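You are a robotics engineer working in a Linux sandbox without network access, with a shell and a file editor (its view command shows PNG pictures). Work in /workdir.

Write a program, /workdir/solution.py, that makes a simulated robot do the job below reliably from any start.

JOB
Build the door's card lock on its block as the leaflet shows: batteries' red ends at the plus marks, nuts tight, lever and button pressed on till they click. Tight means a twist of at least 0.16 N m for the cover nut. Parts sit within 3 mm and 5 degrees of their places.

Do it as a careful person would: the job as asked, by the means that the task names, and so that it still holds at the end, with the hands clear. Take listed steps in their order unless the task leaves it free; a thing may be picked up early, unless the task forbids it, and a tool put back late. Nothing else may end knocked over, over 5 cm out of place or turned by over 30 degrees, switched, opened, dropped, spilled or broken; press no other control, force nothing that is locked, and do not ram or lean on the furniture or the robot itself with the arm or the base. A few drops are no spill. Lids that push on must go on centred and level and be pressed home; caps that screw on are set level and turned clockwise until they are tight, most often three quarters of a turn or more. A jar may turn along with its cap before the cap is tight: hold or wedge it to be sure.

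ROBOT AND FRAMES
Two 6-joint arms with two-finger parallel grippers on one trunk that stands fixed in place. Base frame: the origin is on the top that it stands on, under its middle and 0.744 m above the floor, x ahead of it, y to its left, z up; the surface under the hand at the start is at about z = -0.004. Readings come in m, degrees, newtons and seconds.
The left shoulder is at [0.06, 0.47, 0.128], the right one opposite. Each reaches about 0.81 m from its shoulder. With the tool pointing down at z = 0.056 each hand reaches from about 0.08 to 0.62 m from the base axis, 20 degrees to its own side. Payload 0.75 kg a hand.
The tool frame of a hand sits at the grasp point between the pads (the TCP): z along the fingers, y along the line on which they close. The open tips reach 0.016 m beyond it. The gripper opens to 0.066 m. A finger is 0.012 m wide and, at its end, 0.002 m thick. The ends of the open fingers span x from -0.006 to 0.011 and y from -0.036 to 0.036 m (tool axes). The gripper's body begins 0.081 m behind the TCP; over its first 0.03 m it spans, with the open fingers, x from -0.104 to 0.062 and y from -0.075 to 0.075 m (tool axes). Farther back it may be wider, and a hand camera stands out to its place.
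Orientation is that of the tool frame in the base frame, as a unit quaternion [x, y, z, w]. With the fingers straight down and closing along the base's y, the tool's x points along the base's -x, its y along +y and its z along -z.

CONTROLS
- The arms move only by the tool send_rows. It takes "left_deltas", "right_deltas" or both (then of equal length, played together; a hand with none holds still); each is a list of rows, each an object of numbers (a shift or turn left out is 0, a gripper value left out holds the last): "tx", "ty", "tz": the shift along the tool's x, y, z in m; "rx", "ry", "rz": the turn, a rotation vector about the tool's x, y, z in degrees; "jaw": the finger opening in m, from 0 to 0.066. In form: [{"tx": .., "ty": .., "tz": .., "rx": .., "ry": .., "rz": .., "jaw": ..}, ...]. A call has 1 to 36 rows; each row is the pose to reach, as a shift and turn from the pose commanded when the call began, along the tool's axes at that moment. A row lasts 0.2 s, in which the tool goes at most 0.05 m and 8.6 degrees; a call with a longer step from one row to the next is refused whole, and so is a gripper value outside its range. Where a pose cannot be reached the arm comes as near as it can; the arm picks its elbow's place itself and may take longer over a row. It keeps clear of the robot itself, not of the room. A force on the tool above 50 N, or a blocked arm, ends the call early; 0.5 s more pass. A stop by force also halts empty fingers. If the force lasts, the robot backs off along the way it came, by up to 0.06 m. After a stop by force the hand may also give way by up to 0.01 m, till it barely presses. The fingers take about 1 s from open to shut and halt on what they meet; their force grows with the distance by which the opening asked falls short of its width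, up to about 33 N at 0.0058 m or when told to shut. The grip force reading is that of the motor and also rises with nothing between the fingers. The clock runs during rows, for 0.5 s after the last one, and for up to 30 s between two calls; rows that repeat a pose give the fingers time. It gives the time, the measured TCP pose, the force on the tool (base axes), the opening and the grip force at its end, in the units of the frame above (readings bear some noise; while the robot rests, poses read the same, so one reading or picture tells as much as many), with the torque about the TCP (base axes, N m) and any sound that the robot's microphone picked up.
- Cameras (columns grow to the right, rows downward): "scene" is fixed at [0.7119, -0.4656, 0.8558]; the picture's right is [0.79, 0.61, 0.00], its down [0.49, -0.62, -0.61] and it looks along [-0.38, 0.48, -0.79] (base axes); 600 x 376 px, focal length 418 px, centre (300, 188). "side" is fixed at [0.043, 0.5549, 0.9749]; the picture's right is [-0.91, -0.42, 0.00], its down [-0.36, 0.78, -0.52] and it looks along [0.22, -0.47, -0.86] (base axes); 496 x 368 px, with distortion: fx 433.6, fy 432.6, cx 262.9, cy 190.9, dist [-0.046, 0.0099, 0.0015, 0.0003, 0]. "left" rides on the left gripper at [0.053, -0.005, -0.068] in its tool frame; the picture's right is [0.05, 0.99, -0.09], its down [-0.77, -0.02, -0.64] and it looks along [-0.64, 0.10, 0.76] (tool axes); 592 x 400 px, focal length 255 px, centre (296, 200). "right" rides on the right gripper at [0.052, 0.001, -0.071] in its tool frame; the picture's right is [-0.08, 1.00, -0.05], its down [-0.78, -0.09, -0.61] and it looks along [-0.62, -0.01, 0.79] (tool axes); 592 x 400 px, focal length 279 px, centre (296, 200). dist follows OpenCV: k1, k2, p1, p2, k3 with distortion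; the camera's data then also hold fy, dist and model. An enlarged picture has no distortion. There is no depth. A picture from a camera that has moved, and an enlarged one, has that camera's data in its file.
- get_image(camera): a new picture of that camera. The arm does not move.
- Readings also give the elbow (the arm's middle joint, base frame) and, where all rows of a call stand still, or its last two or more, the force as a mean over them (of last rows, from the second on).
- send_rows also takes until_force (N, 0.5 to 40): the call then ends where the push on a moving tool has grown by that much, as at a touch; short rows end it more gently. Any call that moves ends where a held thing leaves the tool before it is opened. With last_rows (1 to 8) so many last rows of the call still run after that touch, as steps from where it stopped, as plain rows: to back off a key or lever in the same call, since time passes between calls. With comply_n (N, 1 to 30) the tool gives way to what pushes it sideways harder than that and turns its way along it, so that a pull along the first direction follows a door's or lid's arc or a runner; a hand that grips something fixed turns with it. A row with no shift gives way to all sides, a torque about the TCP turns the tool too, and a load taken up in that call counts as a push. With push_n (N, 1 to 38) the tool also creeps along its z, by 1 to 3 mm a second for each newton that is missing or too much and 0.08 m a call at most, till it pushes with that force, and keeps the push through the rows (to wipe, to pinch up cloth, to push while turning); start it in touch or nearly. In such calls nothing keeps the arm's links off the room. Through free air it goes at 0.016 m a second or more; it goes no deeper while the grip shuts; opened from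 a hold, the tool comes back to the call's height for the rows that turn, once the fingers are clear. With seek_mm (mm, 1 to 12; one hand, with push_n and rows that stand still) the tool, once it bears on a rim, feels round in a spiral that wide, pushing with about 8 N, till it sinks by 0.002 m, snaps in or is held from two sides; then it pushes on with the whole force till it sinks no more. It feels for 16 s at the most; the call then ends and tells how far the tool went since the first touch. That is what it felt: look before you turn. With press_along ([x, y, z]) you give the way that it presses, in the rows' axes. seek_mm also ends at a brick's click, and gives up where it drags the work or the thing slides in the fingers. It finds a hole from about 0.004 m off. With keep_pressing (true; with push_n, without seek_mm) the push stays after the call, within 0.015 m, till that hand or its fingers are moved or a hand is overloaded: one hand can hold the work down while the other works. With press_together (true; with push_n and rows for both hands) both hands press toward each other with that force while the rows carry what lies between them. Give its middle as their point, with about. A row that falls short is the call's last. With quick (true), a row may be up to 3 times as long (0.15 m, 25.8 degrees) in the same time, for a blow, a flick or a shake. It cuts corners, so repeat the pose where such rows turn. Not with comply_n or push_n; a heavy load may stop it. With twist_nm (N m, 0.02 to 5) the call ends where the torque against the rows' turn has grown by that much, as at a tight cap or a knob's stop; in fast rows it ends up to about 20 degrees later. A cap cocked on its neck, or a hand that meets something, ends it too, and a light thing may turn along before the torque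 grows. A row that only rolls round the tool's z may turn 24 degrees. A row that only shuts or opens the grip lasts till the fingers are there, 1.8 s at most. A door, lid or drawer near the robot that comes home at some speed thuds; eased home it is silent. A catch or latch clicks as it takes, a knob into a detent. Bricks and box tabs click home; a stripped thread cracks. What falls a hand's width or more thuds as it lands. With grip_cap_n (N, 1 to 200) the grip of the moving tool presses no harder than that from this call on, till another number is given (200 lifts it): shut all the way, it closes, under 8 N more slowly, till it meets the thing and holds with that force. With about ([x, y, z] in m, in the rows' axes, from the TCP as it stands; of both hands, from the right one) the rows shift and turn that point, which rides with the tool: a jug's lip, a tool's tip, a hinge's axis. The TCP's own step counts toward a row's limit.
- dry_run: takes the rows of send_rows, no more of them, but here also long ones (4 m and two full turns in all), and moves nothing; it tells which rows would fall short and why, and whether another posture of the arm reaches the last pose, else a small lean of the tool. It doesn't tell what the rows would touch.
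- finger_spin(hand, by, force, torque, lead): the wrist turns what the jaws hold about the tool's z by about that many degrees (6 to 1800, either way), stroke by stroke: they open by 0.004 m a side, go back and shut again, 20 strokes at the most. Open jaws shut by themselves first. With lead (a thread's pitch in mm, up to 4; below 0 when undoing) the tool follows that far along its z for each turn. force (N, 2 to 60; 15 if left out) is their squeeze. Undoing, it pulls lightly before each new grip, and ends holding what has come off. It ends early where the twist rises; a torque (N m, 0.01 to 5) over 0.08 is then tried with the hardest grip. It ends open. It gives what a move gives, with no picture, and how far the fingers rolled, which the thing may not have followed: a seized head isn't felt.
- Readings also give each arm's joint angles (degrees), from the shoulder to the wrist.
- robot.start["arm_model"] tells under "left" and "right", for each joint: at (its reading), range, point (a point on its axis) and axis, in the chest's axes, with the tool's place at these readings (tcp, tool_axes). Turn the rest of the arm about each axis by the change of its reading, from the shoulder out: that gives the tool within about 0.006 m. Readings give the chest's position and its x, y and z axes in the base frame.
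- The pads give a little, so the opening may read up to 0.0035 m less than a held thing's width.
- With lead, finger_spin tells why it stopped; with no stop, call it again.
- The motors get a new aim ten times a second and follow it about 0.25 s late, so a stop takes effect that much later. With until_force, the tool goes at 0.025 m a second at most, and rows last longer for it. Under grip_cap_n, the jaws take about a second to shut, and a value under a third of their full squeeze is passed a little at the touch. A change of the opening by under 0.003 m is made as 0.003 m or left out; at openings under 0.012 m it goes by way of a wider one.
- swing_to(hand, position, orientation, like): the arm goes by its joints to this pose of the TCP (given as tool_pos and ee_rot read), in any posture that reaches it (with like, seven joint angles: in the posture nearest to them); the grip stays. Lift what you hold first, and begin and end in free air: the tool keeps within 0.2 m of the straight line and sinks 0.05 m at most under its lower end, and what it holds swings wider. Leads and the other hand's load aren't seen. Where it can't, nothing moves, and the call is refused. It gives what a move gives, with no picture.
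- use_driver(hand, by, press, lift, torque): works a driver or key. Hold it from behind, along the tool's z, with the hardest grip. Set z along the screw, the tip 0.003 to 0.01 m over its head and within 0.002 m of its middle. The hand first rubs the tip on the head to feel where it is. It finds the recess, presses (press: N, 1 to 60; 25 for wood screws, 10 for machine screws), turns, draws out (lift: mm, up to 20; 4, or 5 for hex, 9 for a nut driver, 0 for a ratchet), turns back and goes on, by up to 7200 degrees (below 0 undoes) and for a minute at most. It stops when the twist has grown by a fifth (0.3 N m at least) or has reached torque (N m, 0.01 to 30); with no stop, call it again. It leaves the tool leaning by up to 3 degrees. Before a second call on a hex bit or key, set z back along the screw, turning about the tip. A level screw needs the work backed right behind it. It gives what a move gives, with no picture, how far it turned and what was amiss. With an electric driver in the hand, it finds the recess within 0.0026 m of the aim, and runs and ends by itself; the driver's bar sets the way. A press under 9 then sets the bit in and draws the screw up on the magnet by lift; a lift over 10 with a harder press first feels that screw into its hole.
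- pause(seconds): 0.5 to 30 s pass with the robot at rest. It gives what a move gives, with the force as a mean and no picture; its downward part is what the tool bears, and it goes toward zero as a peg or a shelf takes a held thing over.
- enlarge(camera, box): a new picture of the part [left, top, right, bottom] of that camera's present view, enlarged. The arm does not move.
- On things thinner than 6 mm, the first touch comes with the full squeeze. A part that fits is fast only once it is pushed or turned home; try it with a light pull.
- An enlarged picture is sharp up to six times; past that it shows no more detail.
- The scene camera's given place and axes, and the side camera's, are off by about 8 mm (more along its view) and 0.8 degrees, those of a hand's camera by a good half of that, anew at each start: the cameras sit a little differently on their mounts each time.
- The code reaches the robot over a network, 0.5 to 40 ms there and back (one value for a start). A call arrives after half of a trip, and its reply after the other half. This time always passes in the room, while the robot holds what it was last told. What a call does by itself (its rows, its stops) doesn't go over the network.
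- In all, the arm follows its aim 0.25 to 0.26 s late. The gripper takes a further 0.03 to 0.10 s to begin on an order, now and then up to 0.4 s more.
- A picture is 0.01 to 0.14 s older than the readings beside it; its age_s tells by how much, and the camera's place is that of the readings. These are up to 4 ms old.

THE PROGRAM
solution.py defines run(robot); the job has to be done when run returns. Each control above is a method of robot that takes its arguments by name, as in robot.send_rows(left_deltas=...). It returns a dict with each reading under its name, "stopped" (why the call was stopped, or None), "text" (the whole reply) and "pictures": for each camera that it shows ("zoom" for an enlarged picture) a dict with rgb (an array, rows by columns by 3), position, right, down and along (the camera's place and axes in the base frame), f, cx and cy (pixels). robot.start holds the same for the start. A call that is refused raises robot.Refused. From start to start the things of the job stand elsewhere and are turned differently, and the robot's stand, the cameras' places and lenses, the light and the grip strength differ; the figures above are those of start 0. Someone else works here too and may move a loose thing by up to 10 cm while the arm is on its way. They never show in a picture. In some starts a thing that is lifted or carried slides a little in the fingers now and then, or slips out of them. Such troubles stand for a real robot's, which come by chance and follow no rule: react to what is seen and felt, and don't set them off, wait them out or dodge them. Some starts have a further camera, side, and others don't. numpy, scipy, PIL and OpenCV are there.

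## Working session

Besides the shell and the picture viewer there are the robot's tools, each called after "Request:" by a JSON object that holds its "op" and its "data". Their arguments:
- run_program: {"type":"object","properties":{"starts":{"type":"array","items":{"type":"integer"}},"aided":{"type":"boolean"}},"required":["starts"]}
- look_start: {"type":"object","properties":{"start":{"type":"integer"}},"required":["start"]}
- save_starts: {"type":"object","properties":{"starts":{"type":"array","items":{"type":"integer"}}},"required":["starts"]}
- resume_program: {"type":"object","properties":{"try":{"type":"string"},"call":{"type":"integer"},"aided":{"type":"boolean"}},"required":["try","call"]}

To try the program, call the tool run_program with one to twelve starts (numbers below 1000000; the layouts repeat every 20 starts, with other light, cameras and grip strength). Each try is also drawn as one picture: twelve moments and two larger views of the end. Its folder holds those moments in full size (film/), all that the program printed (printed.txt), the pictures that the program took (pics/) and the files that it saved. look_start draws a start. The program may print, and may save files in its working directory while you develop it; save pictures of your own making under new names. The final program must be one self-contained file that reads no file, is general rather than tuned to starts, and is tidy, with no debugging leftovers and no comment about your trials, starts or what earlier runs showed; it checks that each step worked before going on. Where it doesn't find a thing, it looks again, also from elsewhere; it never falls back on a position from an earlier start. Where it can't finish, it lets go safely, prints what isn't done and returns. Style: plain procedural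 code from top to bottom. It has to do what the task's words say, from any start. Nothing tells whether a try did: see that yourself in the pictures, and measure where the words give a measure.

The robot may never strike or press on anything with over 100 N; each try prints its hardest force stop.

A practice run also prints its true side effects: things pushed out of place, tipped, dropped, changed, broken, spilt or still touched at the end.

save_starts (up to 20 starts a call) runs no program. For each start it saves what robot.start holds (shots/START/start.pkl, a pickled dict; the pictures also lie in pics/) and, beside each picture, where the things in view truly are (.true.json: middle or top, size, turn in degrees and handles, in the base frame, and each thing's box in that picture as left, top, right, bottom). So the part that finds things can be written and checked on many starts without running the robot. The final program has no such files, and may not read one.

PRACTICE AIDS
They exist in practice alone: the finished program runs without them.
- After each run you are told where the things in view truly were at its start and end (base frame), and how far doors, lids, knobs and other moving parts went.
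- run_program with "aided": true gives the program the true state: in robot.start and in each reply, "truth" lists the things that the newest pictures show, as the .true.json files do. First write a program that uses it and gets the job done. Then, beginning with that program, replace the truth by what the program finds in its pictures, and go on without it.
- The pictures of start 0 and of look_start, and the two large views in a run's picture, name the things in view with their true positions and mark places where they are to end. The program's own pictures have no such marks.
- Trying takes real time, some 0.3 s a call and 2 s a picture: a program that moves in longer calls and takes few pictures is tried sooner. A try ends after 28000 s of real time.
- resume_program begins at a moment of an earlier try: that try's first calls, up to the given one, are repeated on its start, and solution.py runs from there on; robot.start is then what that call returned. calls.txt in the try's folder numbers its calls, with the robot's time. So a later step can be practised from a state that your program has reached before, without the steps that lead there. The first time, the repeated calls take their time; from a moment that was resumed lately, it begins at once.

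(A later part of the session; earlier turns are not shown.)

```bash
cd /workdir; cat runs/014_start2/log.txt; echo ------; cat runs/014_start5/log.txt; ls runs/014_start2
```

```text
[2] left True [ 0.09 -8.64 -3.45 -0.06  0.02  0.12]
[4] right True [-0.72 -2.87  0.81 -0.06  0.01  0.25]
[6] 0 [0.35 0.1  0.26] 0.4973312582541981 [  0.13 -82.74  -3.6    0.66  -0.68   3.46]
[8] 1 [0.37 0.07 0.22] 0.5610058063151466 [ 2.26  0.95 -0.33  0.3  -0.51  0.17]
[10] 2 [0.38 0.07 0.21] 0.5857963098845573 [ 1.41 -0.61  0.37 -0.06 -0.57  0.08]
[12] 3 [0.34 0.1  0.18] 0.6507195662943017 [-0.93 -0.37  0.7  -0.14 -0.32 -0.19]
[14] 4 [0.36 0.07 0.2 ] 0.5821603739716071 [-1.   -1.01  0.72 -0.42  0.63 -0.1 ]
[14] skip 5 [ 41.69  48.11  27.65  19.46 102.68   5.2 ]
[14] [ 0.   -0.03 -0.1   1.07  0.23  1.38] [ 0. -0.  0.] [396.98 -56.46  50.07] -85.35405145061864
[19] 0 0.81 vision [-0.46 -0.1   0.27 -0.07 -0.09  0.08] read [-0.51 -0.07  0.29  0.03 -0.02  0.12] dq [ 0.07 -0.06  0.04 -0.07  0.03  0.2 ]
[21] 1 0.82 vision [-0.59 -0.18  0.28 -0.11 -0.05  0.08] read [-0.56 -0.2   0.27 -0.13 -0.01  0.08] dq [ 0.04 -0.16  0.25  0.04 -0.2   0.12]
[23] 2 0.82 vision [-0.6  -0.18  0.3  -0.1  -0.05  0.08] read [-0.59 -0.19  0.28 -0.11 -0.05  0.08] dq [ 0.06 -0.17  0.27 -0.01 -0.22  0.14]
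[25] 3 0.82 vision [ 0.18  1.17  0.39 -0.07  0.    0.18] read [ 0.15  1.11  0.16 -0.1  -0.05  0.19] dq [-0.07 -0.35  0.6  -0.   -0.37  0.11]
[27] 4 0.81 vision [-0.09  0.04 -1.06  0.24  0.06 -0.03] read [-0.23  0.07 -1.11  0.24  0.07 -0.03] dq [ 0.04  0.19 -0.16 -0.09  0.21  0.02]
[29] 5 0.81 vision [-0.73  0.48 -2.55  0.16 -0.01 -0.43] read [-0.58  0.75 -2.36  0.11 -0.13 -0.4 ] dq [ 0.04 -0.22  0.84 -0.09 -0.6  -0.38]
[31] 6 0.82 vision [ 0.17  0.36 -0.67  0.04 -0.14  0.02] read [ 0.1   0.19 -0.63  0.   -0.13 -0.02] dq [ 0.02 -0.09  0.29 -0.1  -0.27 -0.  ]
[33] 7 0.83 vision [ 0.4   0.3  -0.79 -0.17  0.04  0.08] read [ 0.47  0.25 -0.75 -0.13  0.09  0.04] dq [-0.11 -0.02  0.19  0.16 -0.22 -0.08]
[35] 8 0.82 vision [ 0.18  0.34  0.87  0.01 -0.04  0.1 ] read [ 0.09  0.41  0.89  0.02 -0.04  0.16] dq [-0.01 -0.1   0.01 -0.08  0.08  0.16]
[37] 9 0.8 vision [ 0.02 -0.98  5.03 -0.08  0.02 -0.01] read [ 0.16 -0.96  4.89 -0.14  0.01 -0.03] dq [ 0.01  0.1  -1.11  0.09  0.89 -0.01]
[39] 10 0.81 vision [ 0.48 -1.93  2.73 -0.33 -0.19 -0.31] read [ 0.34 -1.69  2.62 -0.3  -0.21 -0.29] dq [ 0.05  0.08 -0.59  0.05  0.15 -0.24]
[41] 11 0.8 vision [-0.3  -0.8  -0.95 -0.11  0.01 -0.35] read [-0.41 -1.04 -0.78 -0.09 -0.02 -0.31] dq [ 0.06  0.11 -0.04  0.09 -0.15 -0.26]
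[43] 12 0.8 vision [ 0.69 -0.05 -0.15 -0.22  0.02  0.14] read [ 0.95 -0.11 -0.38 -0.32 -0.03  0.06] dq [-0.13 -0.08  0.25  0.17 -0.45 -0.09]
[45] 13 0.8 vision [ 0.86 -1.24  0.79 -0.41 -0.21  0.09] read [ 0.58 -1.24  0.85 -0.26 -0.11  0.13] dq [ 0.01  0.1  -0.31  0.03 -0.07  0.14]
[47] 14 0.79 vision [-1.13  1.65 -3.58  0.72  0.24 -0.15] read [-0.94  1.85 -3.52  0.69  0.29 -0.13] dq [ 0.02  0.18  0.26 -0.14  0.3  -0.11]
[49] 15 0.82 vision [ 0.19 -0.43  0.47 -0.01 -0.11 -0.05] read [ 0.16 -0.69  0.49 -0.11 -0.15 -0.04] dq [ 0.05  0.01 -0.09 -0.06 -0.09  0.01]
[51] 16 0.81 vision [ 0.03 -0.27  0.47  0.08 -0.07 -0.06] read [-0.01 -0.24  0.47  0.08 -0.05 -0.05] dq [ 0.04  0.08 -0.24 -0.09  0.19  0.  ]
[53] 17 0.81 vision [ 0.05 -0.14 -0.15 -0.02 -0.11 -0.09] read [ 0.04 -0.07 -0.03  0.01 -0.15 -0.15] dq [ 0.03 -0.05  0.1  -0.1  -0.13 -0.12]
[55] 18 0.83 vision [-0.23 -0.21  0.26 -0.04 -0.13 -0.01] read [-0.01 -0.34  0.06  0.01 -0.17 -0.08] dq [ 0.07 -0.01  0.01 -0.14 -0.09 -0.01]
[57] 19 0.82 vision [ 0.87 -0.05  0.55 -0.28  0.03  0.03] read [ 0.67  0.07  0.78 -0.2   0.1   0.1 ] dq [-0.13 -0.02 -0.1   0.2   0.01 -0.04]
[59] 20 0.8 vision [ 1.01 -0.53  0.62 -0.29 -0.19  0.05] read [ 1.07 -0.55  0.64 -0.34 -0.23  0.02] dq [-0.06 -0.1   0.1   0.02 -0.42 -0.05]
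[61] 21 0.82 vision [-0.48  0.83 -0.71 -0.01 -0.02  0.06] read [-0.62  0.59 -1.02 -0.06  0.01  0.03] dq [ 0.01 -0.28  0.7   0.03 -0.46  0.03]
[63] 22 0.81 vision [-0.69 -0.24  0.07  0.17 -0.03 -0.18] read [-0.59  0.14  0.29  0.23  0.   -0.16] dq [ 0.08  0.05 -0.17 -0.12  0.31 -0.07]
[65] 23 0.81 vision [-1.03  0.45 -0.11  0.35  0.12  0.08] read [-1.1   0.26 -0.13  0.31  0.14  0.11] dq [ 0.11  0.08 -0.16 -0.11  0.41  0.24]
[66] [[-0.06  0.09  0.42 -0.03 -0.19  0.06]
 [ 0.07  0.06  0.03 -0.03 -0.13 -0.03]]
[69] 0 [ 0.33 -0.11  0.25] 0.5909010554448816 [ 1.85 11.2   2.35  3.03  0.76 -4.28]
[71] 1 [ 0.36 -0.19  0.21] 0.5545646501071096 [ 0.38 -1.59 -0.8  -0.26 -0.18 -0.05]
[73] 2 [ 0.38 -0.2   0.2 ] 0.5131573151799351 [ 0.7  -0.07 -0.8  -0.04 -0.34 -0.04]
[75] 3 [ 0.33 -0.2   0.18] 0.5660414489591944 [-0.47  0.   -1.24 -0.11  0.56  0.03]
[77] 4 [ 0.38 -0.16  0.21] 0.5575120198989273 [-0.78  0.86  1.9   0.6   0.57  0.21]
[79] 5 [ 0.42 -0.16  0.18] 0.566798353086669 [ 0.17 -0.05  0.07  0.3  -0.44  0.11]
[79] [ 0.21  0.2  -0.29 -1.69  1.62 -4.59] [-0.1   0.38  0.04] [397.26 -57.13  49.73] -85.3230411500969
------
[2] left True [-7.82  0.22 12.98 -0.15 -0.06  0.14]
[4] right True [-7.71 -1.99  5.61  0.1   0.14 -0.11]
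[6] 0 [0.36 0.09 0.28] 0.5638669000715287 [10.02 86.71  0.9   2.68 -3.14 -2.34]
[8] 1 [0.36 0.22 0.24] 0.5599765281402336 [-1.38 -0.41  1.63 -0.26 -0.08  0.4 ]
[10] 2 [0.36 0.23 0.23] 0.5494896120009966 [-0.05 -0.74 -0.42 -0.38  0.06 -0.03]
[12] 3 [0.33 0.25 0.21] 0.5730914076624494 [ 0.61  0.75 -0.63 -0.04  0.02  0.04]
[14] 4 [0.38 0.23 0.23] 0.5683679457850882 [ 0.23  0.82 -0.14  0.04  0.09 -0.02]
[16] 5 [0.43 0.2  0.2 ] 0.6225215218617054 [ 0.36 -0.61 -0.43  0.06 -0.24  0.14]
[16] [ 0.    0.12 -0.38  3.63  0.09  2.16] [-0. -0. -0.] [388.93  99.46  49.2 ] -91.39633805707352
[21] 0 0.78 vision [ 0.01 -0.17  0.05 -0.33 -0.07  0.11] read [ 0.07 -0.17 -0.03 -0.32 -0.06  0.11] dq [-0.07 -0.12  0.23  0.23 -0.37 -0.05]
[23] 1 0.82 vision [-0.17  0.68  0.31  0.03  0.09  0.02] read [-0.25  0.39  0.61  0.07  0.11  0.01] dq [-0.03 -0.04 -0.07  0.02  0.25 -0.01]
[25] 2 0.8 vision [0.42 0.17 0.16 0.08 0.08 0.08] read [0.63 0.27 0.11 0.03 0.09 0.02] dq [-0.1   0.1  -0.17  0.05  0.17 -0.09]
[27] 3 0.8 vision [ 0.15  0.65 -0.65 -0.03 -0.02  0.11] read [-0.12  0.42 -0.68  0.01  0.02  0.11] dq [-0.02 -0.02  0.16 -0.01 -0.13  0.08]
[29] 4 0.79 vision [-0.12  0.07  0.21  0.09  0.07  0.11] read [ 0.13  0.25 -0.05 -0.05 -0.    0.19] dq [-0.03 -0.04  0.07  0.   -0.08  0.16]
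[31] 5 0.79 vision [-1.35 -1.39 -1.48 -0.11  0.11 -0.2 ] read [-1.2  -1.4  -1.36 -0.09  0.08 -0.2 ] dq [ 0.18  0.1   0.14  0.15 -0.23 -0.08]
[33] 6 0.82 vision [ 0.08 -0.56  0.64 -0.15 -0.05 -0.07] read [-0.04 -0.53  0.95 -0.05  0.02  0.01] dq [ 0.03 -0.01 -0.17  0.04  0.16  0.04]
[35] 7 0.82 vision [ 0.37 -0.2   0.62 -0.07 -0.07  0.24] read [ 0.38 -0.26  0.62 -0.11 -0.06  0.19] dq [-0.01 -0.03 -0.07  0.01 -0.03  0.18]
[37] 8 0.82 vision [ 0.44 -0.16  0.24 -0.09 -0.1   0.29] read [ 0.37 -0.08  0.21 -0.07 -0.19  0.32] dq [ 0.04 -0.07  0.09 -0.16 -0.23  0.41]
[39] 9 0.79 vision [ 1.03 -0.09 -0.03 -0.13 -0.11  0.35] read [ 1.05 -0.14 -0.15 -0.11 -0.01  0.33] dq [-0.09  0.1  -0.11  0.03 -0.1   0.24]
[41] 10 0.78 vision [-0.22 -0.45 -0.19  0.15 -0.1   0.04] read [-0.23 -0.28 -0.26  0.14 -0.09  0.07] dq [ 0.13  0.03 -0.01 -0.23 -0.01  0.28]
[43] 11 0.79 vision [ 0.47  0.25 -0.13 -0.15  0.09 -0.05] read [ 0.46  0.3  -0.1  -0.14  0.1  -0.19] dq [-0.17  0.03 -0.02  0.28 -0.   -0.46]
[45] 12 0.81 vision [ 1.41  0.06 -0.06 -0.03  0.17  0.02] read [ 1.43  0.08  0.04 -0.15  0.1   0.09] dq [-0.22  0.16 -0.23  0.23  0.06 -0.21]
[47] 13 0.79 vision [ 0.22  0.17 -0.62  0.19 -0.18  0.04] read [ 0.08  0.15 -0.75  0.14 -0.22  0.07] dq [ 0.1  -0.    0.16 -0.31 -0.24  0.27]
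[49] 14 0.79 vision [-0.45 -0.02 -0.58  0.13  0.04  0.11] read [-0.4  -0.15 -0.6   0.25  0.04  0.06] dq [ 0.13  0.11 -0.08 -0.23  0.15  0.29]
[51] 15 0.8 vision [-1.33 -1.12 -0.36  0.02 -0.06  0.02] read [-1.46 -1.31 -0.33  0.01  0.    0.02] dq [ 0.27 -0.01  0.09 -0.07 -0.09  0.32]
[53] 16 0.79 vision [-0.48 -0.33  0.13 -0.03 -0.02 -0.13] read [-0.1  -0.16  0.26 -0.02 -0.05 -0.05] dq [ 0.03 -0.04  0.01 -0.01 -0.02 -0.02]
[55] 17 0.79 vision [ 0.13 -0.25  0.59 -0.08 -0.08 -0.02] read [-0.07 -0.33  0.64 -0.1  -0.1  -0.13] dq [ 0.03 -0.08  0.01  0.03 -0.06 -0.12]
[57] 18 0.82 vision [-0.14  0.26  0.76 -0.11  0.06 -0.13] read [-0.05  0.18  0.37 -0.07  0.11 -0.12] dq [-0.09 -0.02 -0.04  0.19  0.11 -0.27]
[59] 19 0.81 vision [ 0.33  0.04  0.32 -0.14 -0.1  -0.05] read [ 0.36  0.08  0.44 -0.11 -0.06 -0.06] dq [-0.07 -0.05  0.01  0.09 -0.06 -0.16]
[61] 20 0.81 vision [-0.1   0.18 -0.8   0.1   0.06 -0.02] read [-0.29  0.25 -0.7   0.05  0.03  0.11] dq [ 0.02  0.    0.13 -0.04 -0.09  0.14]
[63] 21 0.8 vision [-0.49 -0.49 -0.14  0.24  0.12 -0.03] read [-0.33 -0.33 -0.19  0.21  0.12 -0.21] dq [ 0.08  0.14 -0.21 -0.07  0.3  -0.09]
[65] 22 0.8 vision [ 0.69  0.74  1.21 -0.27  0.01 -0.09] read [ 0.49  0.88  1.32 -0.13  0.01 -0.02] dq [-0.18 -0.16 -0.02  0.15  0.11 -0.24]
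[67] 23 0.81 vision [-0.17  0.47 -0.84  0.3  -0.16  0.04] read [-0.17  0.21 -1.01  0.16 -0.19  0.02] dq [ 0.11 -0.01  0.21 -0.3  -0.25  0.22]
[68] [[ 0.05  0.21  0.23 -0.13 -0.11  0.02]
 [ 0.05 -0.02 -0.03  0.01 -0.11  0.09]]
[69] skip 0 [ 65.99  48.68  11.31  -9.07 114.11  51.85]
[71] 1 [ 0.34 -0.03  0.22] 0.5666474851722699 [ 2.13  7.03  3.66  2.72  5.77 -6.04]
[73] 2 [ 0.37 -0.04  0.21] 0.5603881357554018 [-0.15  0.38 -0.39  0.23  0.07  0.17]
[75] 3 [ 0.32 -0.04  0.19] 0.5903597941563717 [ 0.56 -0.43 -0.93 -0.06  0.08 -0.12]
[77] 4 [ 0.37 -0.    0.22] 0.5647691142186274 [-0.38  0.48  0.75  0.34  0.25  0.25]
[77] skip 5 [ 45.6   55.71  11.37  25.43 109.67  20.5 ]
[77] [ 1.33  0.23 -0.06 -4.39 -0.69 -5.99] [-0.84 -0.48 -0.02] [394.95 104.47  49.2 ] -90.63922560586495
calls.txt
film
film.png
log.txt
moves.pkl
pics
printed.txt
solution.py
```

```bash
cd /workdir; cat src/a_geom.py src/b_shape.py src/c_fit.py
```

```text
"""Builds the card lock on its block, step by step as the leaflet shows."""
import cv2
import numpy as np
from scipy.optimize import least_squares
from scipy.spatial.transform import Rotation

MM = 0.001
EX, EY, EZ = np.eye(3)


# ---------------------------------------------------------------- geometry

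def unit(v):
    return v / np.maximum(np.linalg.norm(v, axis=-1, keepdims=True), 1e-12)


def turn(axis, degrees):
    """The pose that turns by so many degrees about an axis through the origin."""
    T = np.eye(4)
    T[:3, :3] = cv2.Rodrigues(unit(np.asarray(axis, float)) * np.radians(degrees))[0]
    return T


def shift(x, y=None, z=None):
    T = np.eye(4)
    T[:3, 3] = x if y is None else (x, y, z)
    return T


def frame(rotation, position):
    T = np.eye(4)
    T[:3, :3], T[:3, 3] = rotation, position
    return T


def inverse(T):
    return frame(T[:3, :3].T, -T[:3, :3].T @ T[:3, 3])


def carry(T, points):
    return np.asarray(points) @ T[:3, :3].T + T[:3, 3]


def nudge(T, step):
    """T shifted by step[:3] and turned about its own origin by step[3:] (radians), both in the outer frame."""
    return frame(cv2.Rodrigues(np.asarray(step[3:], float))[0] @ T[:3, :3], T[:3, 3] + step[:3])


def gap(A, B):
    """The step that nudges pose A to pose B."""
    return np.r_[B[:3, 3] - A[:3, 3], Rotation.from_matrix(B[:3, :3] @ A[:3, :3].T).as_rotvec()]


def angle(a, b):
    return np.degrees(np.arccos(np.clip(unit(a) @ unit(b), -1, 1)))


def heading(v):
    return np.degrees(np.arctan2(v[1], v[0]))


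def wrap(degrees, period=360):
    return (degrees + period / 2) % period - period / 2


def lean(a, b):
    """The smallest turn that takes direction a to direction b."""
    axis = np.cross(a, b)
    return turn(axis if np.linalg.norm(axis) > 1e-9 else np.cross(a, [0.6, 0.8, 0.01]), angle(a, b))


# ---------------------------------------------------------------- shapes
# A shape is a list of pieces.  A piece has edge samples, each a row of: point, direction, the normals of the two
# faces that meet there, radius of rounding.  A solid piece also has the planes that bound it.  Sizes in mm.

def edge_rows(points, along, normal_a, normal_b, radius):
    rows = np.zeros((len(points), 13))
    rows[:, 0:3], rows[:, 3:6], rows[:, 6:9], rows[:, 9:12] = np.asarray(points) * MM, along, normal_a, normal_b
    rows[:, 12] = radius * MM
    return rows


def line(a, b, normal_a, normal_b, radius=0.0):
    a, b = np.asarray(a, float), np.asarray(b, float)
    length = np.linalg.norm(b - a)
    n = int(np.clip(3.2 * np.sqrt(np.round(length)), 2, 60))
    points = a + np.outer((np.arange(n) + 0.7) / (n + 0.4), b - a)
    return edge_rows(points, unit(b - a), normal_a, normal_b, radius)


def rim(corners, z, face=EZ, radius=0.0, flat=False):
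    """The edges round a face, corners given anticlockwise; flat for a print or a hole on the face."""
    rows = []
    for a, b in zip(corners, np.roll(corners, -1, 0)):
        out = unit(np.array([b[1] - a[1], a[0] - b[0], 0.0]))
        rows.append(line((*a, z), (*b, z), face, face if flat else out, radius))
    return np.vstack(rows)


def ring(x, y, size, z, face=EZ, radius=0.0, flat=False):
    n = int(10 * np.sqrt(np.round(size + 2 * radius)))
    a = np.arange(n) * 2 * np.pi / n
    out = np.c_[np.cos(a), np.sin(a), 0 * a]
    return edge_rows(out * size / 2 + (x, y, z), np.cross(EZ, out), face, face if flat else out, radius)


def rectangle(x, y, length, width):
    return np.array([[1, -1], [1, 1], [-1, 1], [-1, -1]]) * (length / 2, width / 2) + (x, y)


def prism_planes(normals, reach, z0, z1):
    sides = np.c_[normals, np.zeros(len(normals)), np.asarray(reach) * MM]
    return np.vstack([sides, [0, 0, 1, z1 * MM], [0, 0, -1, -z0 * MM]])


def box(x, y, length, width, z0, z1, radius=0.0, rims='top bottom sides'):
    corners = rectangle(x, y, length - 2 * radius, width - 2 * radius)
    sides = np.array([-EY, EX, EY, -EX, -EY])
    rows = [np.zeros((0, 13))]
    if 'top' in rims:
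        rows.append(rim(corners, z1 - radius, EZ, radius))
    if 'bottom' in rims:
        rows.append(rim(corners, z0 + radius, -EZ, radius))
    if 'sides' in rims:
        rows += [line((*c, z0 + radius), (*c, z1 - radius), sides[i], sides[i + 1], radius) for i, c in enumerate(corners)]
    reach = sides[:4, :2] @ (x, y) + np.array([width, length, width, length]) / 2
    return {'edges': np.vstack(rows), 'planes': prism_planes(sides[:4, :2], reach, z0, z1), 'slack': 0.3 + 0.6 * radius}


def disc(x, y, size, z0, z1, radius=0.0, rims='top bottom'):
    rows = [line((x, y, z0 + radius), (x, y, z1 - radius), 0, 0, side * size / 2) for side in (1, -1)]
    if 'top' in rims:
        rows.append(ring(x, y, size - 2 * radius, z1 - radius, EZ, radius))
    if 'bottom' in rims:
        rows.append(ring(x, y, size - 2 * radius, z0 + radius, -EZ, radius))
    a = np.arange(12) * np.pi / 6
    sides = np.c_[np.cos(a), np.sin(a)]
    return {'edges': np.vstack(rows), 'planes': prism_planes(sides, sides @ (x, y) + size * 0.483, z0, z1),
            'slack': 0.2 + 0.6 * radius}


def toothed(size, root, teeth, tip_share, foot_share, z):
    """The top edge of a wheel with flat-topped teeth, one of them on the x axis."""
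    a = (np.arange(teeth)[:, None] + np.array([-foot_share, -tip_share, tip_share, foot_share]) / 2) * 2 * np.pi / teeth
    corners = (np.stack([np.cos(a), np.sin(a)], -1) * np.array([root, size, size, root])[:, None] / 2).reshape(-1, 2)
    ends = np.roll(corners, -1, 0)
    along = unit(np.c_[ends - corners, np.zeros(len(ends))])
    return mark(edge_rows(np.c_[(corners + ends) / 2, np.full(len(ends), z)], along, EZ, EZ, 0))


def wedge(foot, head, edges=range(12)):
    """The solid between two rings of four corners each.  Edges 0-3 join the rings, 4-7 lie round the foot, 8-11 the head."""
    corners = np.array([*foot, *head], float)
    faces = [(i, (i + 1) % 4, (i + 1) % 4 + 4, i + 4) for i in range(4)] + [(0, 1, 2, 3), (4, 5, 6, 7)]
    middles = np.array([corners[list(face)].mean(0) for face in faces])
    normals = unit(np.array([np.cross(corners[c] - corners[a], corners[d] - corners[b]) for a, b, c, d in faces]))
    normals *= np.sign(((middles - corners.mean(0)) * normals).sum(1))[:, None]
    joins = [(i, i + 4, i, (i - 1) % 4) for i in range(4)] + [(i + k, (i + 1) % 4 + k, i, 4 + k // 4) for k in (0, 4) for i in range(4)]
    rows = [line(corners[a], corners[b], normals[c], normals[d]) for a, b, c, d in (joins[i] for i in edges)]
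    return {'edges': np.vstack([np.zeros((0, 13)), *rows]), 'planes': np.c_[normals, (middles * normals).sum(1) * MM], 'slack': 0.6}


def mark(edges):
    return {'edges': edges}


def round_hole(x, y, size, z, face=EZ):
    return mark(ring(x, y, size, z, face, flat=True))


def band(size, z):
    """A line drawn round a cylinder."""
    rows = ring(0, 0, size, z)
    rows[:, 6:9] = rows[:, 9:12]
    return mark(rows)


def patch(x, y, length, width, z, face=EZ):
    return mark(rim(rectangle(x, y, length, width), z, face, flat=True))


def moved(piece, T):
    edges = piece['edges'].copy()
    edges[:, :12] = (edges[:, :12].reshape(-1, 3) @ T[:3, :3].T).reshape(-1, 12)
    edges[:, :3] += T[:3, 3]
    piece = dict(piece, edges=edges)
    if 'planes' in piece:
        normals = piece['planes'][:, :3] @ T[:3, :3].T
        piece['planes'] = np.c_[normals, piece['planes'][:, 3] + normals @ T[:3, 3]]
    return piece


def shape(*pieces):
    solids = [p for p in pieces if 'planes' in p]
    planes = np.tile([0, 0, 0, 1.0], (len(solids), max([len(p['planes']) for p in solids], default=1), 1))
    for i, p in enumerate(solids):
        planes[i, :len(p['planes'])] = p['planes'] - (0, 0, 0, p['slack'] * MM)
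    return {'edges': np.vstack([p['edges'] for p in pieces]), 'planes': planes, 'pieces': pieces}


def hidden(points, eye, body, margin=0.0):
    """Which points the body hides from the eye, all in the body's frame."""
    normals, reach = body['planes'][..., :3], body['planes'][..., 3] + margin
    at_eye = (normals @ eye - reach)[..., None]
    at_point = normals @ points.T - reach[..., None]
    cross = at_eye / (at_eye - at_point + 1e-15)
    enter = np.where(at_eye > 0, np.where(at_point > 0, 2, cross), 0).max(1)
    leave = np.where((at_eye <= 0) & (at_point > 0), cross, 1).min(1)
    return (enter < leave).any(0)


def outline(body, eye):
    """The body's edges as seen from the eye: points, directions and which samples show."""
    rows = body['edges']
    points, along, normal_a, normal_b, radius = rows[:, 0:3], rows[:, 3:6], rows[:, 6:9], rows[:, 9:12], rows[:, 12]
    sight = eye - points
    sight -= along * (sight * along).sum(1, keepdims=True)
    far = np.maximum(np.linalg.norm(sight, axis=1), 1e-6)
    sight /= far[:, None]
    facing_a, facing_b = (normal_a * sight).sum(1), (normal_b * sight).sum(1)
    out = np.cross(along, sight)
    out *= np.where((out * (normal_a + normal_b)).sum(1) < 0, -1, 1)[:, None]
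    rod = ~normal_a.any(1)
    shows = np.where(radius == 0, np.maximum(facing_a, facing_b) > 0.03, rod | (facing_a * facing_b < 0))
    shows &= far > 1.2 * np.abs(radius)
    graze = np.clip(radius / far, -1, 1)
    points = points + radius[:, None] * (out * np.sqrt(1 - graze ** 2)[:, None] + sight * graze[:, None])
    shows[shows] = ~hidden(points[shows], eye, body)
    return points, along, shows


# ---------------------------------------------------------------- fitting shapes to pictures

def prepare(picture):
    """A picture made ready for edge work, its tones in proportion to the light."""
    tones = (picture['rgb'].astype(np.float32) / 255) ** 2
    return {'rgb': picture['rgb'], 'tones': cv2.GaussianBlur(tones, (0, 0), 0.8), 'f': picture['f'],
            'centre': np.array([picture['cx'] - 0.5, picture['cy'] - 0.5])}


def project(picture, points):
    return picture['centre'] + picture['f'] * points[..., :2] / np.maximum(points[..., 2:], 1e-4)


def sample(image, where):
    where = where.astype(np.float32)
    return cv2.remap(image, where[..., 0], where[..., 1], cv2.INTER_LINEAR, borderMode=cv2.BORDER_REPLICATE)


def seen_edges(body, pose, screens=()):
    """Edge samples that neither the body nor a screen (shape, pose, margin) hides; poses in the camera's frame."""
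    points, along, shows = outline(body, inverse(pose)[:3, 3])
    for other, place, margin in screens:
        back = inverse(place)
        shows[shows] = ~hidden(carry(back @ pose, points[shows]), back[:3, 3], other, margin)
    return points[shows], along[shows], np.flatnonzero(shows)


def in_picture(picture, points, along, border=3):
    """Pixel places and pixel normals of edge samples (camera frame), and which of them lie in the picture."""
    at = project(picture, points)
    way = along[:, :2] - points[:, :2] * along[:, 2:] / np.maximum(points[:, 2:], 1e-4)
    size = np.array(picture['tones'].shape[1::-1])
    inside = (points[:, 2] > 0.01) & (at > border).all(1) & (at < size - 1 - border).all(1)
    return at, unit(way[:, ::-1] * (1, -1)), inside & (np.linalg.norm(way, axis=1) > 0.15)


def find_steps(picture, at, normal, reach):
    """For each sample the three clearest steps in tone along its normal: their offsets (pixels) and clearness (0..1)."""
    offsets = np.arange(-reach - 2, reach + 3)
    comb = at[:, None] + offsets[None, :, None] * normal[:, None]
    side = (normal[:, ::-1] * (1.5, -1.5))[:, None]
    left, middle, right = (sample(picture['tones'], comb + k * side) for k in (-1, 0, 1))
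    tones = (left + middle + right) / 3
    slope = np.linalg.norm(tones[:, 2:] - tones[:, :-2], axis=2)
    skew = np.linalg.norm(right - left, axis=2)[:, 2:-2] / 1.5
    before, peak, after = slope[:, :-2], slope[:, 1:-1], slope[:, 2:]
    faint = 0.02 * (tones[:, 2:-2].mean(2) + 0.0016) ** 1.5
    clear = peak ** 2 / (peak ** 2 + faint + 6 * skew ** 2) * ((peak >= before) & (peak > after))
    exact = offsets[2:-2] + (after - before) / np.maximum(4 * peak - 2 * before - 2 * after, 1e-6)
    best = np.argsort(-clear * (1 - 0.3 * np.abs(offsets[2:-2]) / reach), 1)[:, :3]
    return np.take_along_axis(exact, best, 1), np.take_along_axis(clear, best, 1)


def match_edges(pictures, body, pose, screens, reach):
    """Pairs each seen edge sample with planes through the eye on which it may lie.  reach is in metres."""
    points, along, index = seen_edges(body, pose, screens)
    placed, along = carry(pose, points), along @ pose[:3, :3].T
    free, found = np.ones(len(points), bool), []
    for picture in sorted(pictures, key=lambda p: -p['f']):
        at, normal, use = in_picture(picture, placed, along)
        use &= free
        free &= ~use
        if use.any():
            pixel = placed[use, 2] / picture['f']
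            offset, clear = find_steps(picture, at[use], normal[use], int(np.clip(reach / np.median(pixel), 3, 40)))
            level = (((at[use] - picture['centre']) * normal[use]).sum(1)[:, None] + offset) / picture['f']
            found.append((points[use], normal[use], level, clear, pixel, index[use]))
    return [np.concatenate(column) for column in zip(*found)] if found else None


def misfit(matches, pose, width):
    """Each sample's distance from its likeliest step (m), its weight, and how the distance changes with the pose."""
    points, normal, level, clear, pixel, _ = matches
    placed = carry(pose, points)
    distance = (normal * placed[:, :2]).sum(1)[:, None] - level * placed[:, 2:]
    width = np.maximum(width, 0.9 * pixel)[:, None]
    weight = clear / (1 + (distance / width) ** 2) ** 2
    rows, best = np.arange(len(points)), weight.argmax(1)
    slope = np.c_[normal, -level[rows, best]]
    return distance[rows, best], weight[rows, best], np.c_[slope, np.cross(placed - pose[:3, 3], slope)]


def stiffness(spread, degrees, lean_degrees=None, up=EZ):
    """How firmly a pose is expected: within spread (m) and degrees, and with its own limit for leaning from up."""
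    lean_degrees = degrees if lean_degrees is None else lean_degrees
    K = np.zeros((6, 6))
    K[:3, :3] = np.eye(3) / spread ** 2
    K[3:, 3:] = np.outer(up, up) / np.radians(degrees) ** 2 + (np.eye(3) - np.outer(up, up)) / np.radians(lean_degrees) ** 2
    return K


def fit(pictures, body, pose, screens=(), reach=3 * MM, prior=None, expected=None):
    """Draws a pose (camera frame) onto the edges in pictures from one viewpoint.

    Gives the pose, the share of its edges that were found, and how firmly they fix it."""
    prior = stiffness(0.02, 20) if prior is None else prior
    expected = pose if expected is None else expected
    weight, firmness = np.zeros(1), np.zeros((6, 6))
    for width in np.geomspace(reach / 2, 0.15 * MM, 4):
        matches = match_edges(pictures, body, pose, screens, 2.2 * width)
        if matches is None or len(matches[0]) < 12:
            return pose, 0.0, np.zeros((6, 6))
        noise = np.maximum(2.5 * matches[4], 1.5 * width)
        for _ in range(5):
            distance, weight, slope = misfit(matches, pose, width)
            pull = slope.T * (weight / noise ** 2)
            firmness = pull @ slope
            pose = nudge(pose, np.linalg.solve(firmness + prior, prior @ gap(pose, expected) - pull @ distance))
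    return pose, misfit(matches, pose, 0.35 * MM)[1].mean(), firmness


def flatten(picture, ground, half, cell):
    """The picture's tones on a square of the ground plane (its pose in the camera's frame), and where there are any."""
    n = int(half / cell)
    from_cells = np.c_[ground[:3, :2] * cell, carry(ground, (-n * cell, -n * cell, 0))]
    warp = np.array([[picture['f'], 0, picture['centre'][0]], [0, picture['f'], picture['centre'][1]], [0, 0, 1]]) @ from_cells
    blur = 0.4 * cell * picture['f'] / max(ground[2, 3], 0.03)
    tones = cv2.GaussianBlur(picture['tones'], (0, 0), blur) if blur > 0.6 else picture['tones']
    flags, size = cv2.INTER_LINEAR | cv2.WARP_INVERSE_MAP, (2 * n + 1, 2 * n + 1)
    covered = cv2.warpPerspective(np.ones(tones.shape[:2], np.float32), warp, size, flags=flags)
    return cv2.warpPerspective(tones, warp, size, flags=flags, borderMode=cv2.BORDER_REPLICATE), covered > 0.99


def grain(tones, covered):
    """The direction of the edges at each place, as a vector at twice their angle and up to 1 long."""
    tones = np.sqrt(np.sqrt(tones + 0.0004))
    gx, gy = cv2.Sobel(tones, -1, 1, 0, scale=0.25), cv2.Sobel(tones, -1, 0, 1, scale=0.25)
    moments = np.dstack([(gx * gx - gy * gy).sum(2), 2 * (gx * gy).sum(2), (gx * gx + gy * gy).sum(2)])
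    moments = cv2.GaussianBlur(moments, (0, 0), 0.6)
    return cv2.GaussianBlur(moments[..., :2] / (moments[..., 2:] + 0.05 ** 2) * covered[..., None], (0, 0), 0.7)


def cast(points, along, ground, cell):
    """Edge samples (camera frame) thrown onto the ground plane: their cells and their grain."""
    back = inverse(ground)
    eye, ends = back[:3, 3], carry(back, np.stack([points, points + along * 1e-4]))
    ends = (eye + (ends - eye) * (eye[2] / np.maximum(eye[2] - ends[..., 2:], 1e-3)))[..., :2] / cell
    way = unit(ends[1] - ends[0])
    return np.round(ends[0]).astype(int), np.c_[way[:, 1] ** 2 - way[:, 0] ** 2, -2 * way[:, 0] * way[:, 1]]


def match_grain(field, cells, pattern, n):
    """How well the pattern at these cells fits the field, for every shift of up to n cells from its middle."""
    middle = len(field) // 2
    keep = (np.abs(cells) <= middle - n).all(1)
    if keep.sum() < 8:
        return np.zeros((2 * n + 1, 2 * n + 1), np.float32)
    cells, low, high = cells[keep], cells[keep].min(0), cells[keep].max(0)
    stamp = np.zeros((*(high - low + 1)[::-1], 2), np.float32)
    np.add.at(stamp, tuple((cells - low).T[::-1]), pattern[keep] / len(cells))
    window = field[middle - n + low[1]:middle + n + high[1] + 1, middle - n + low[0]:middle + n + high[0] + 1]
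    return cv2.matchTemplate(window, stamp, cv2.TM_CCORR)


def search(picture, body, poses, ground, radius, cell, screens=(), keep=4):
    """The best few of these poses (camera frame), each slid by up to radius along the ground plane."""
    stamps = []
    for pose in poses:
        points, along, _ = seen_edges(body, pose, screens)
        points, along = carry(pose, points), along @ pose[:3, :3].T
        use = in_picture(picture, points, along, -0.5 * radius * picture['f'] / max(pose[2, 3], 0.05))[2]
        if use.sum() >= 8:
            stamps.append((pose, *cast(points[use], along[use], ground, cell)))
    if not stamps:
        return []
    n = int(radius / cell)
    half = min(max(np.abs(cells).max() for _, cells, _ in stamps) + n + 2, 450) * cell
    field, peaks = grain(*flatten(picture, ground, half, cell)), []
    for pose, cells, pattern in stamps:
        score = match_grain(field, cells, pattern, n)
        rows, columns = np.nonzero(score >= cv2.dilate(score, np.ones((5, 5), np.uint8)))
        for i in np.argsort(-score[rows, columns])[:keep]:
            slide = ground[:3, :2] @ (columns[i] - n, rows[i] - n) * cell
            peaks.append((score[rows[i], columns[i]], shift(slide) @ pose))
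    return sorted(peaks, key=lambda peak: -peak[0])[:keep]
```

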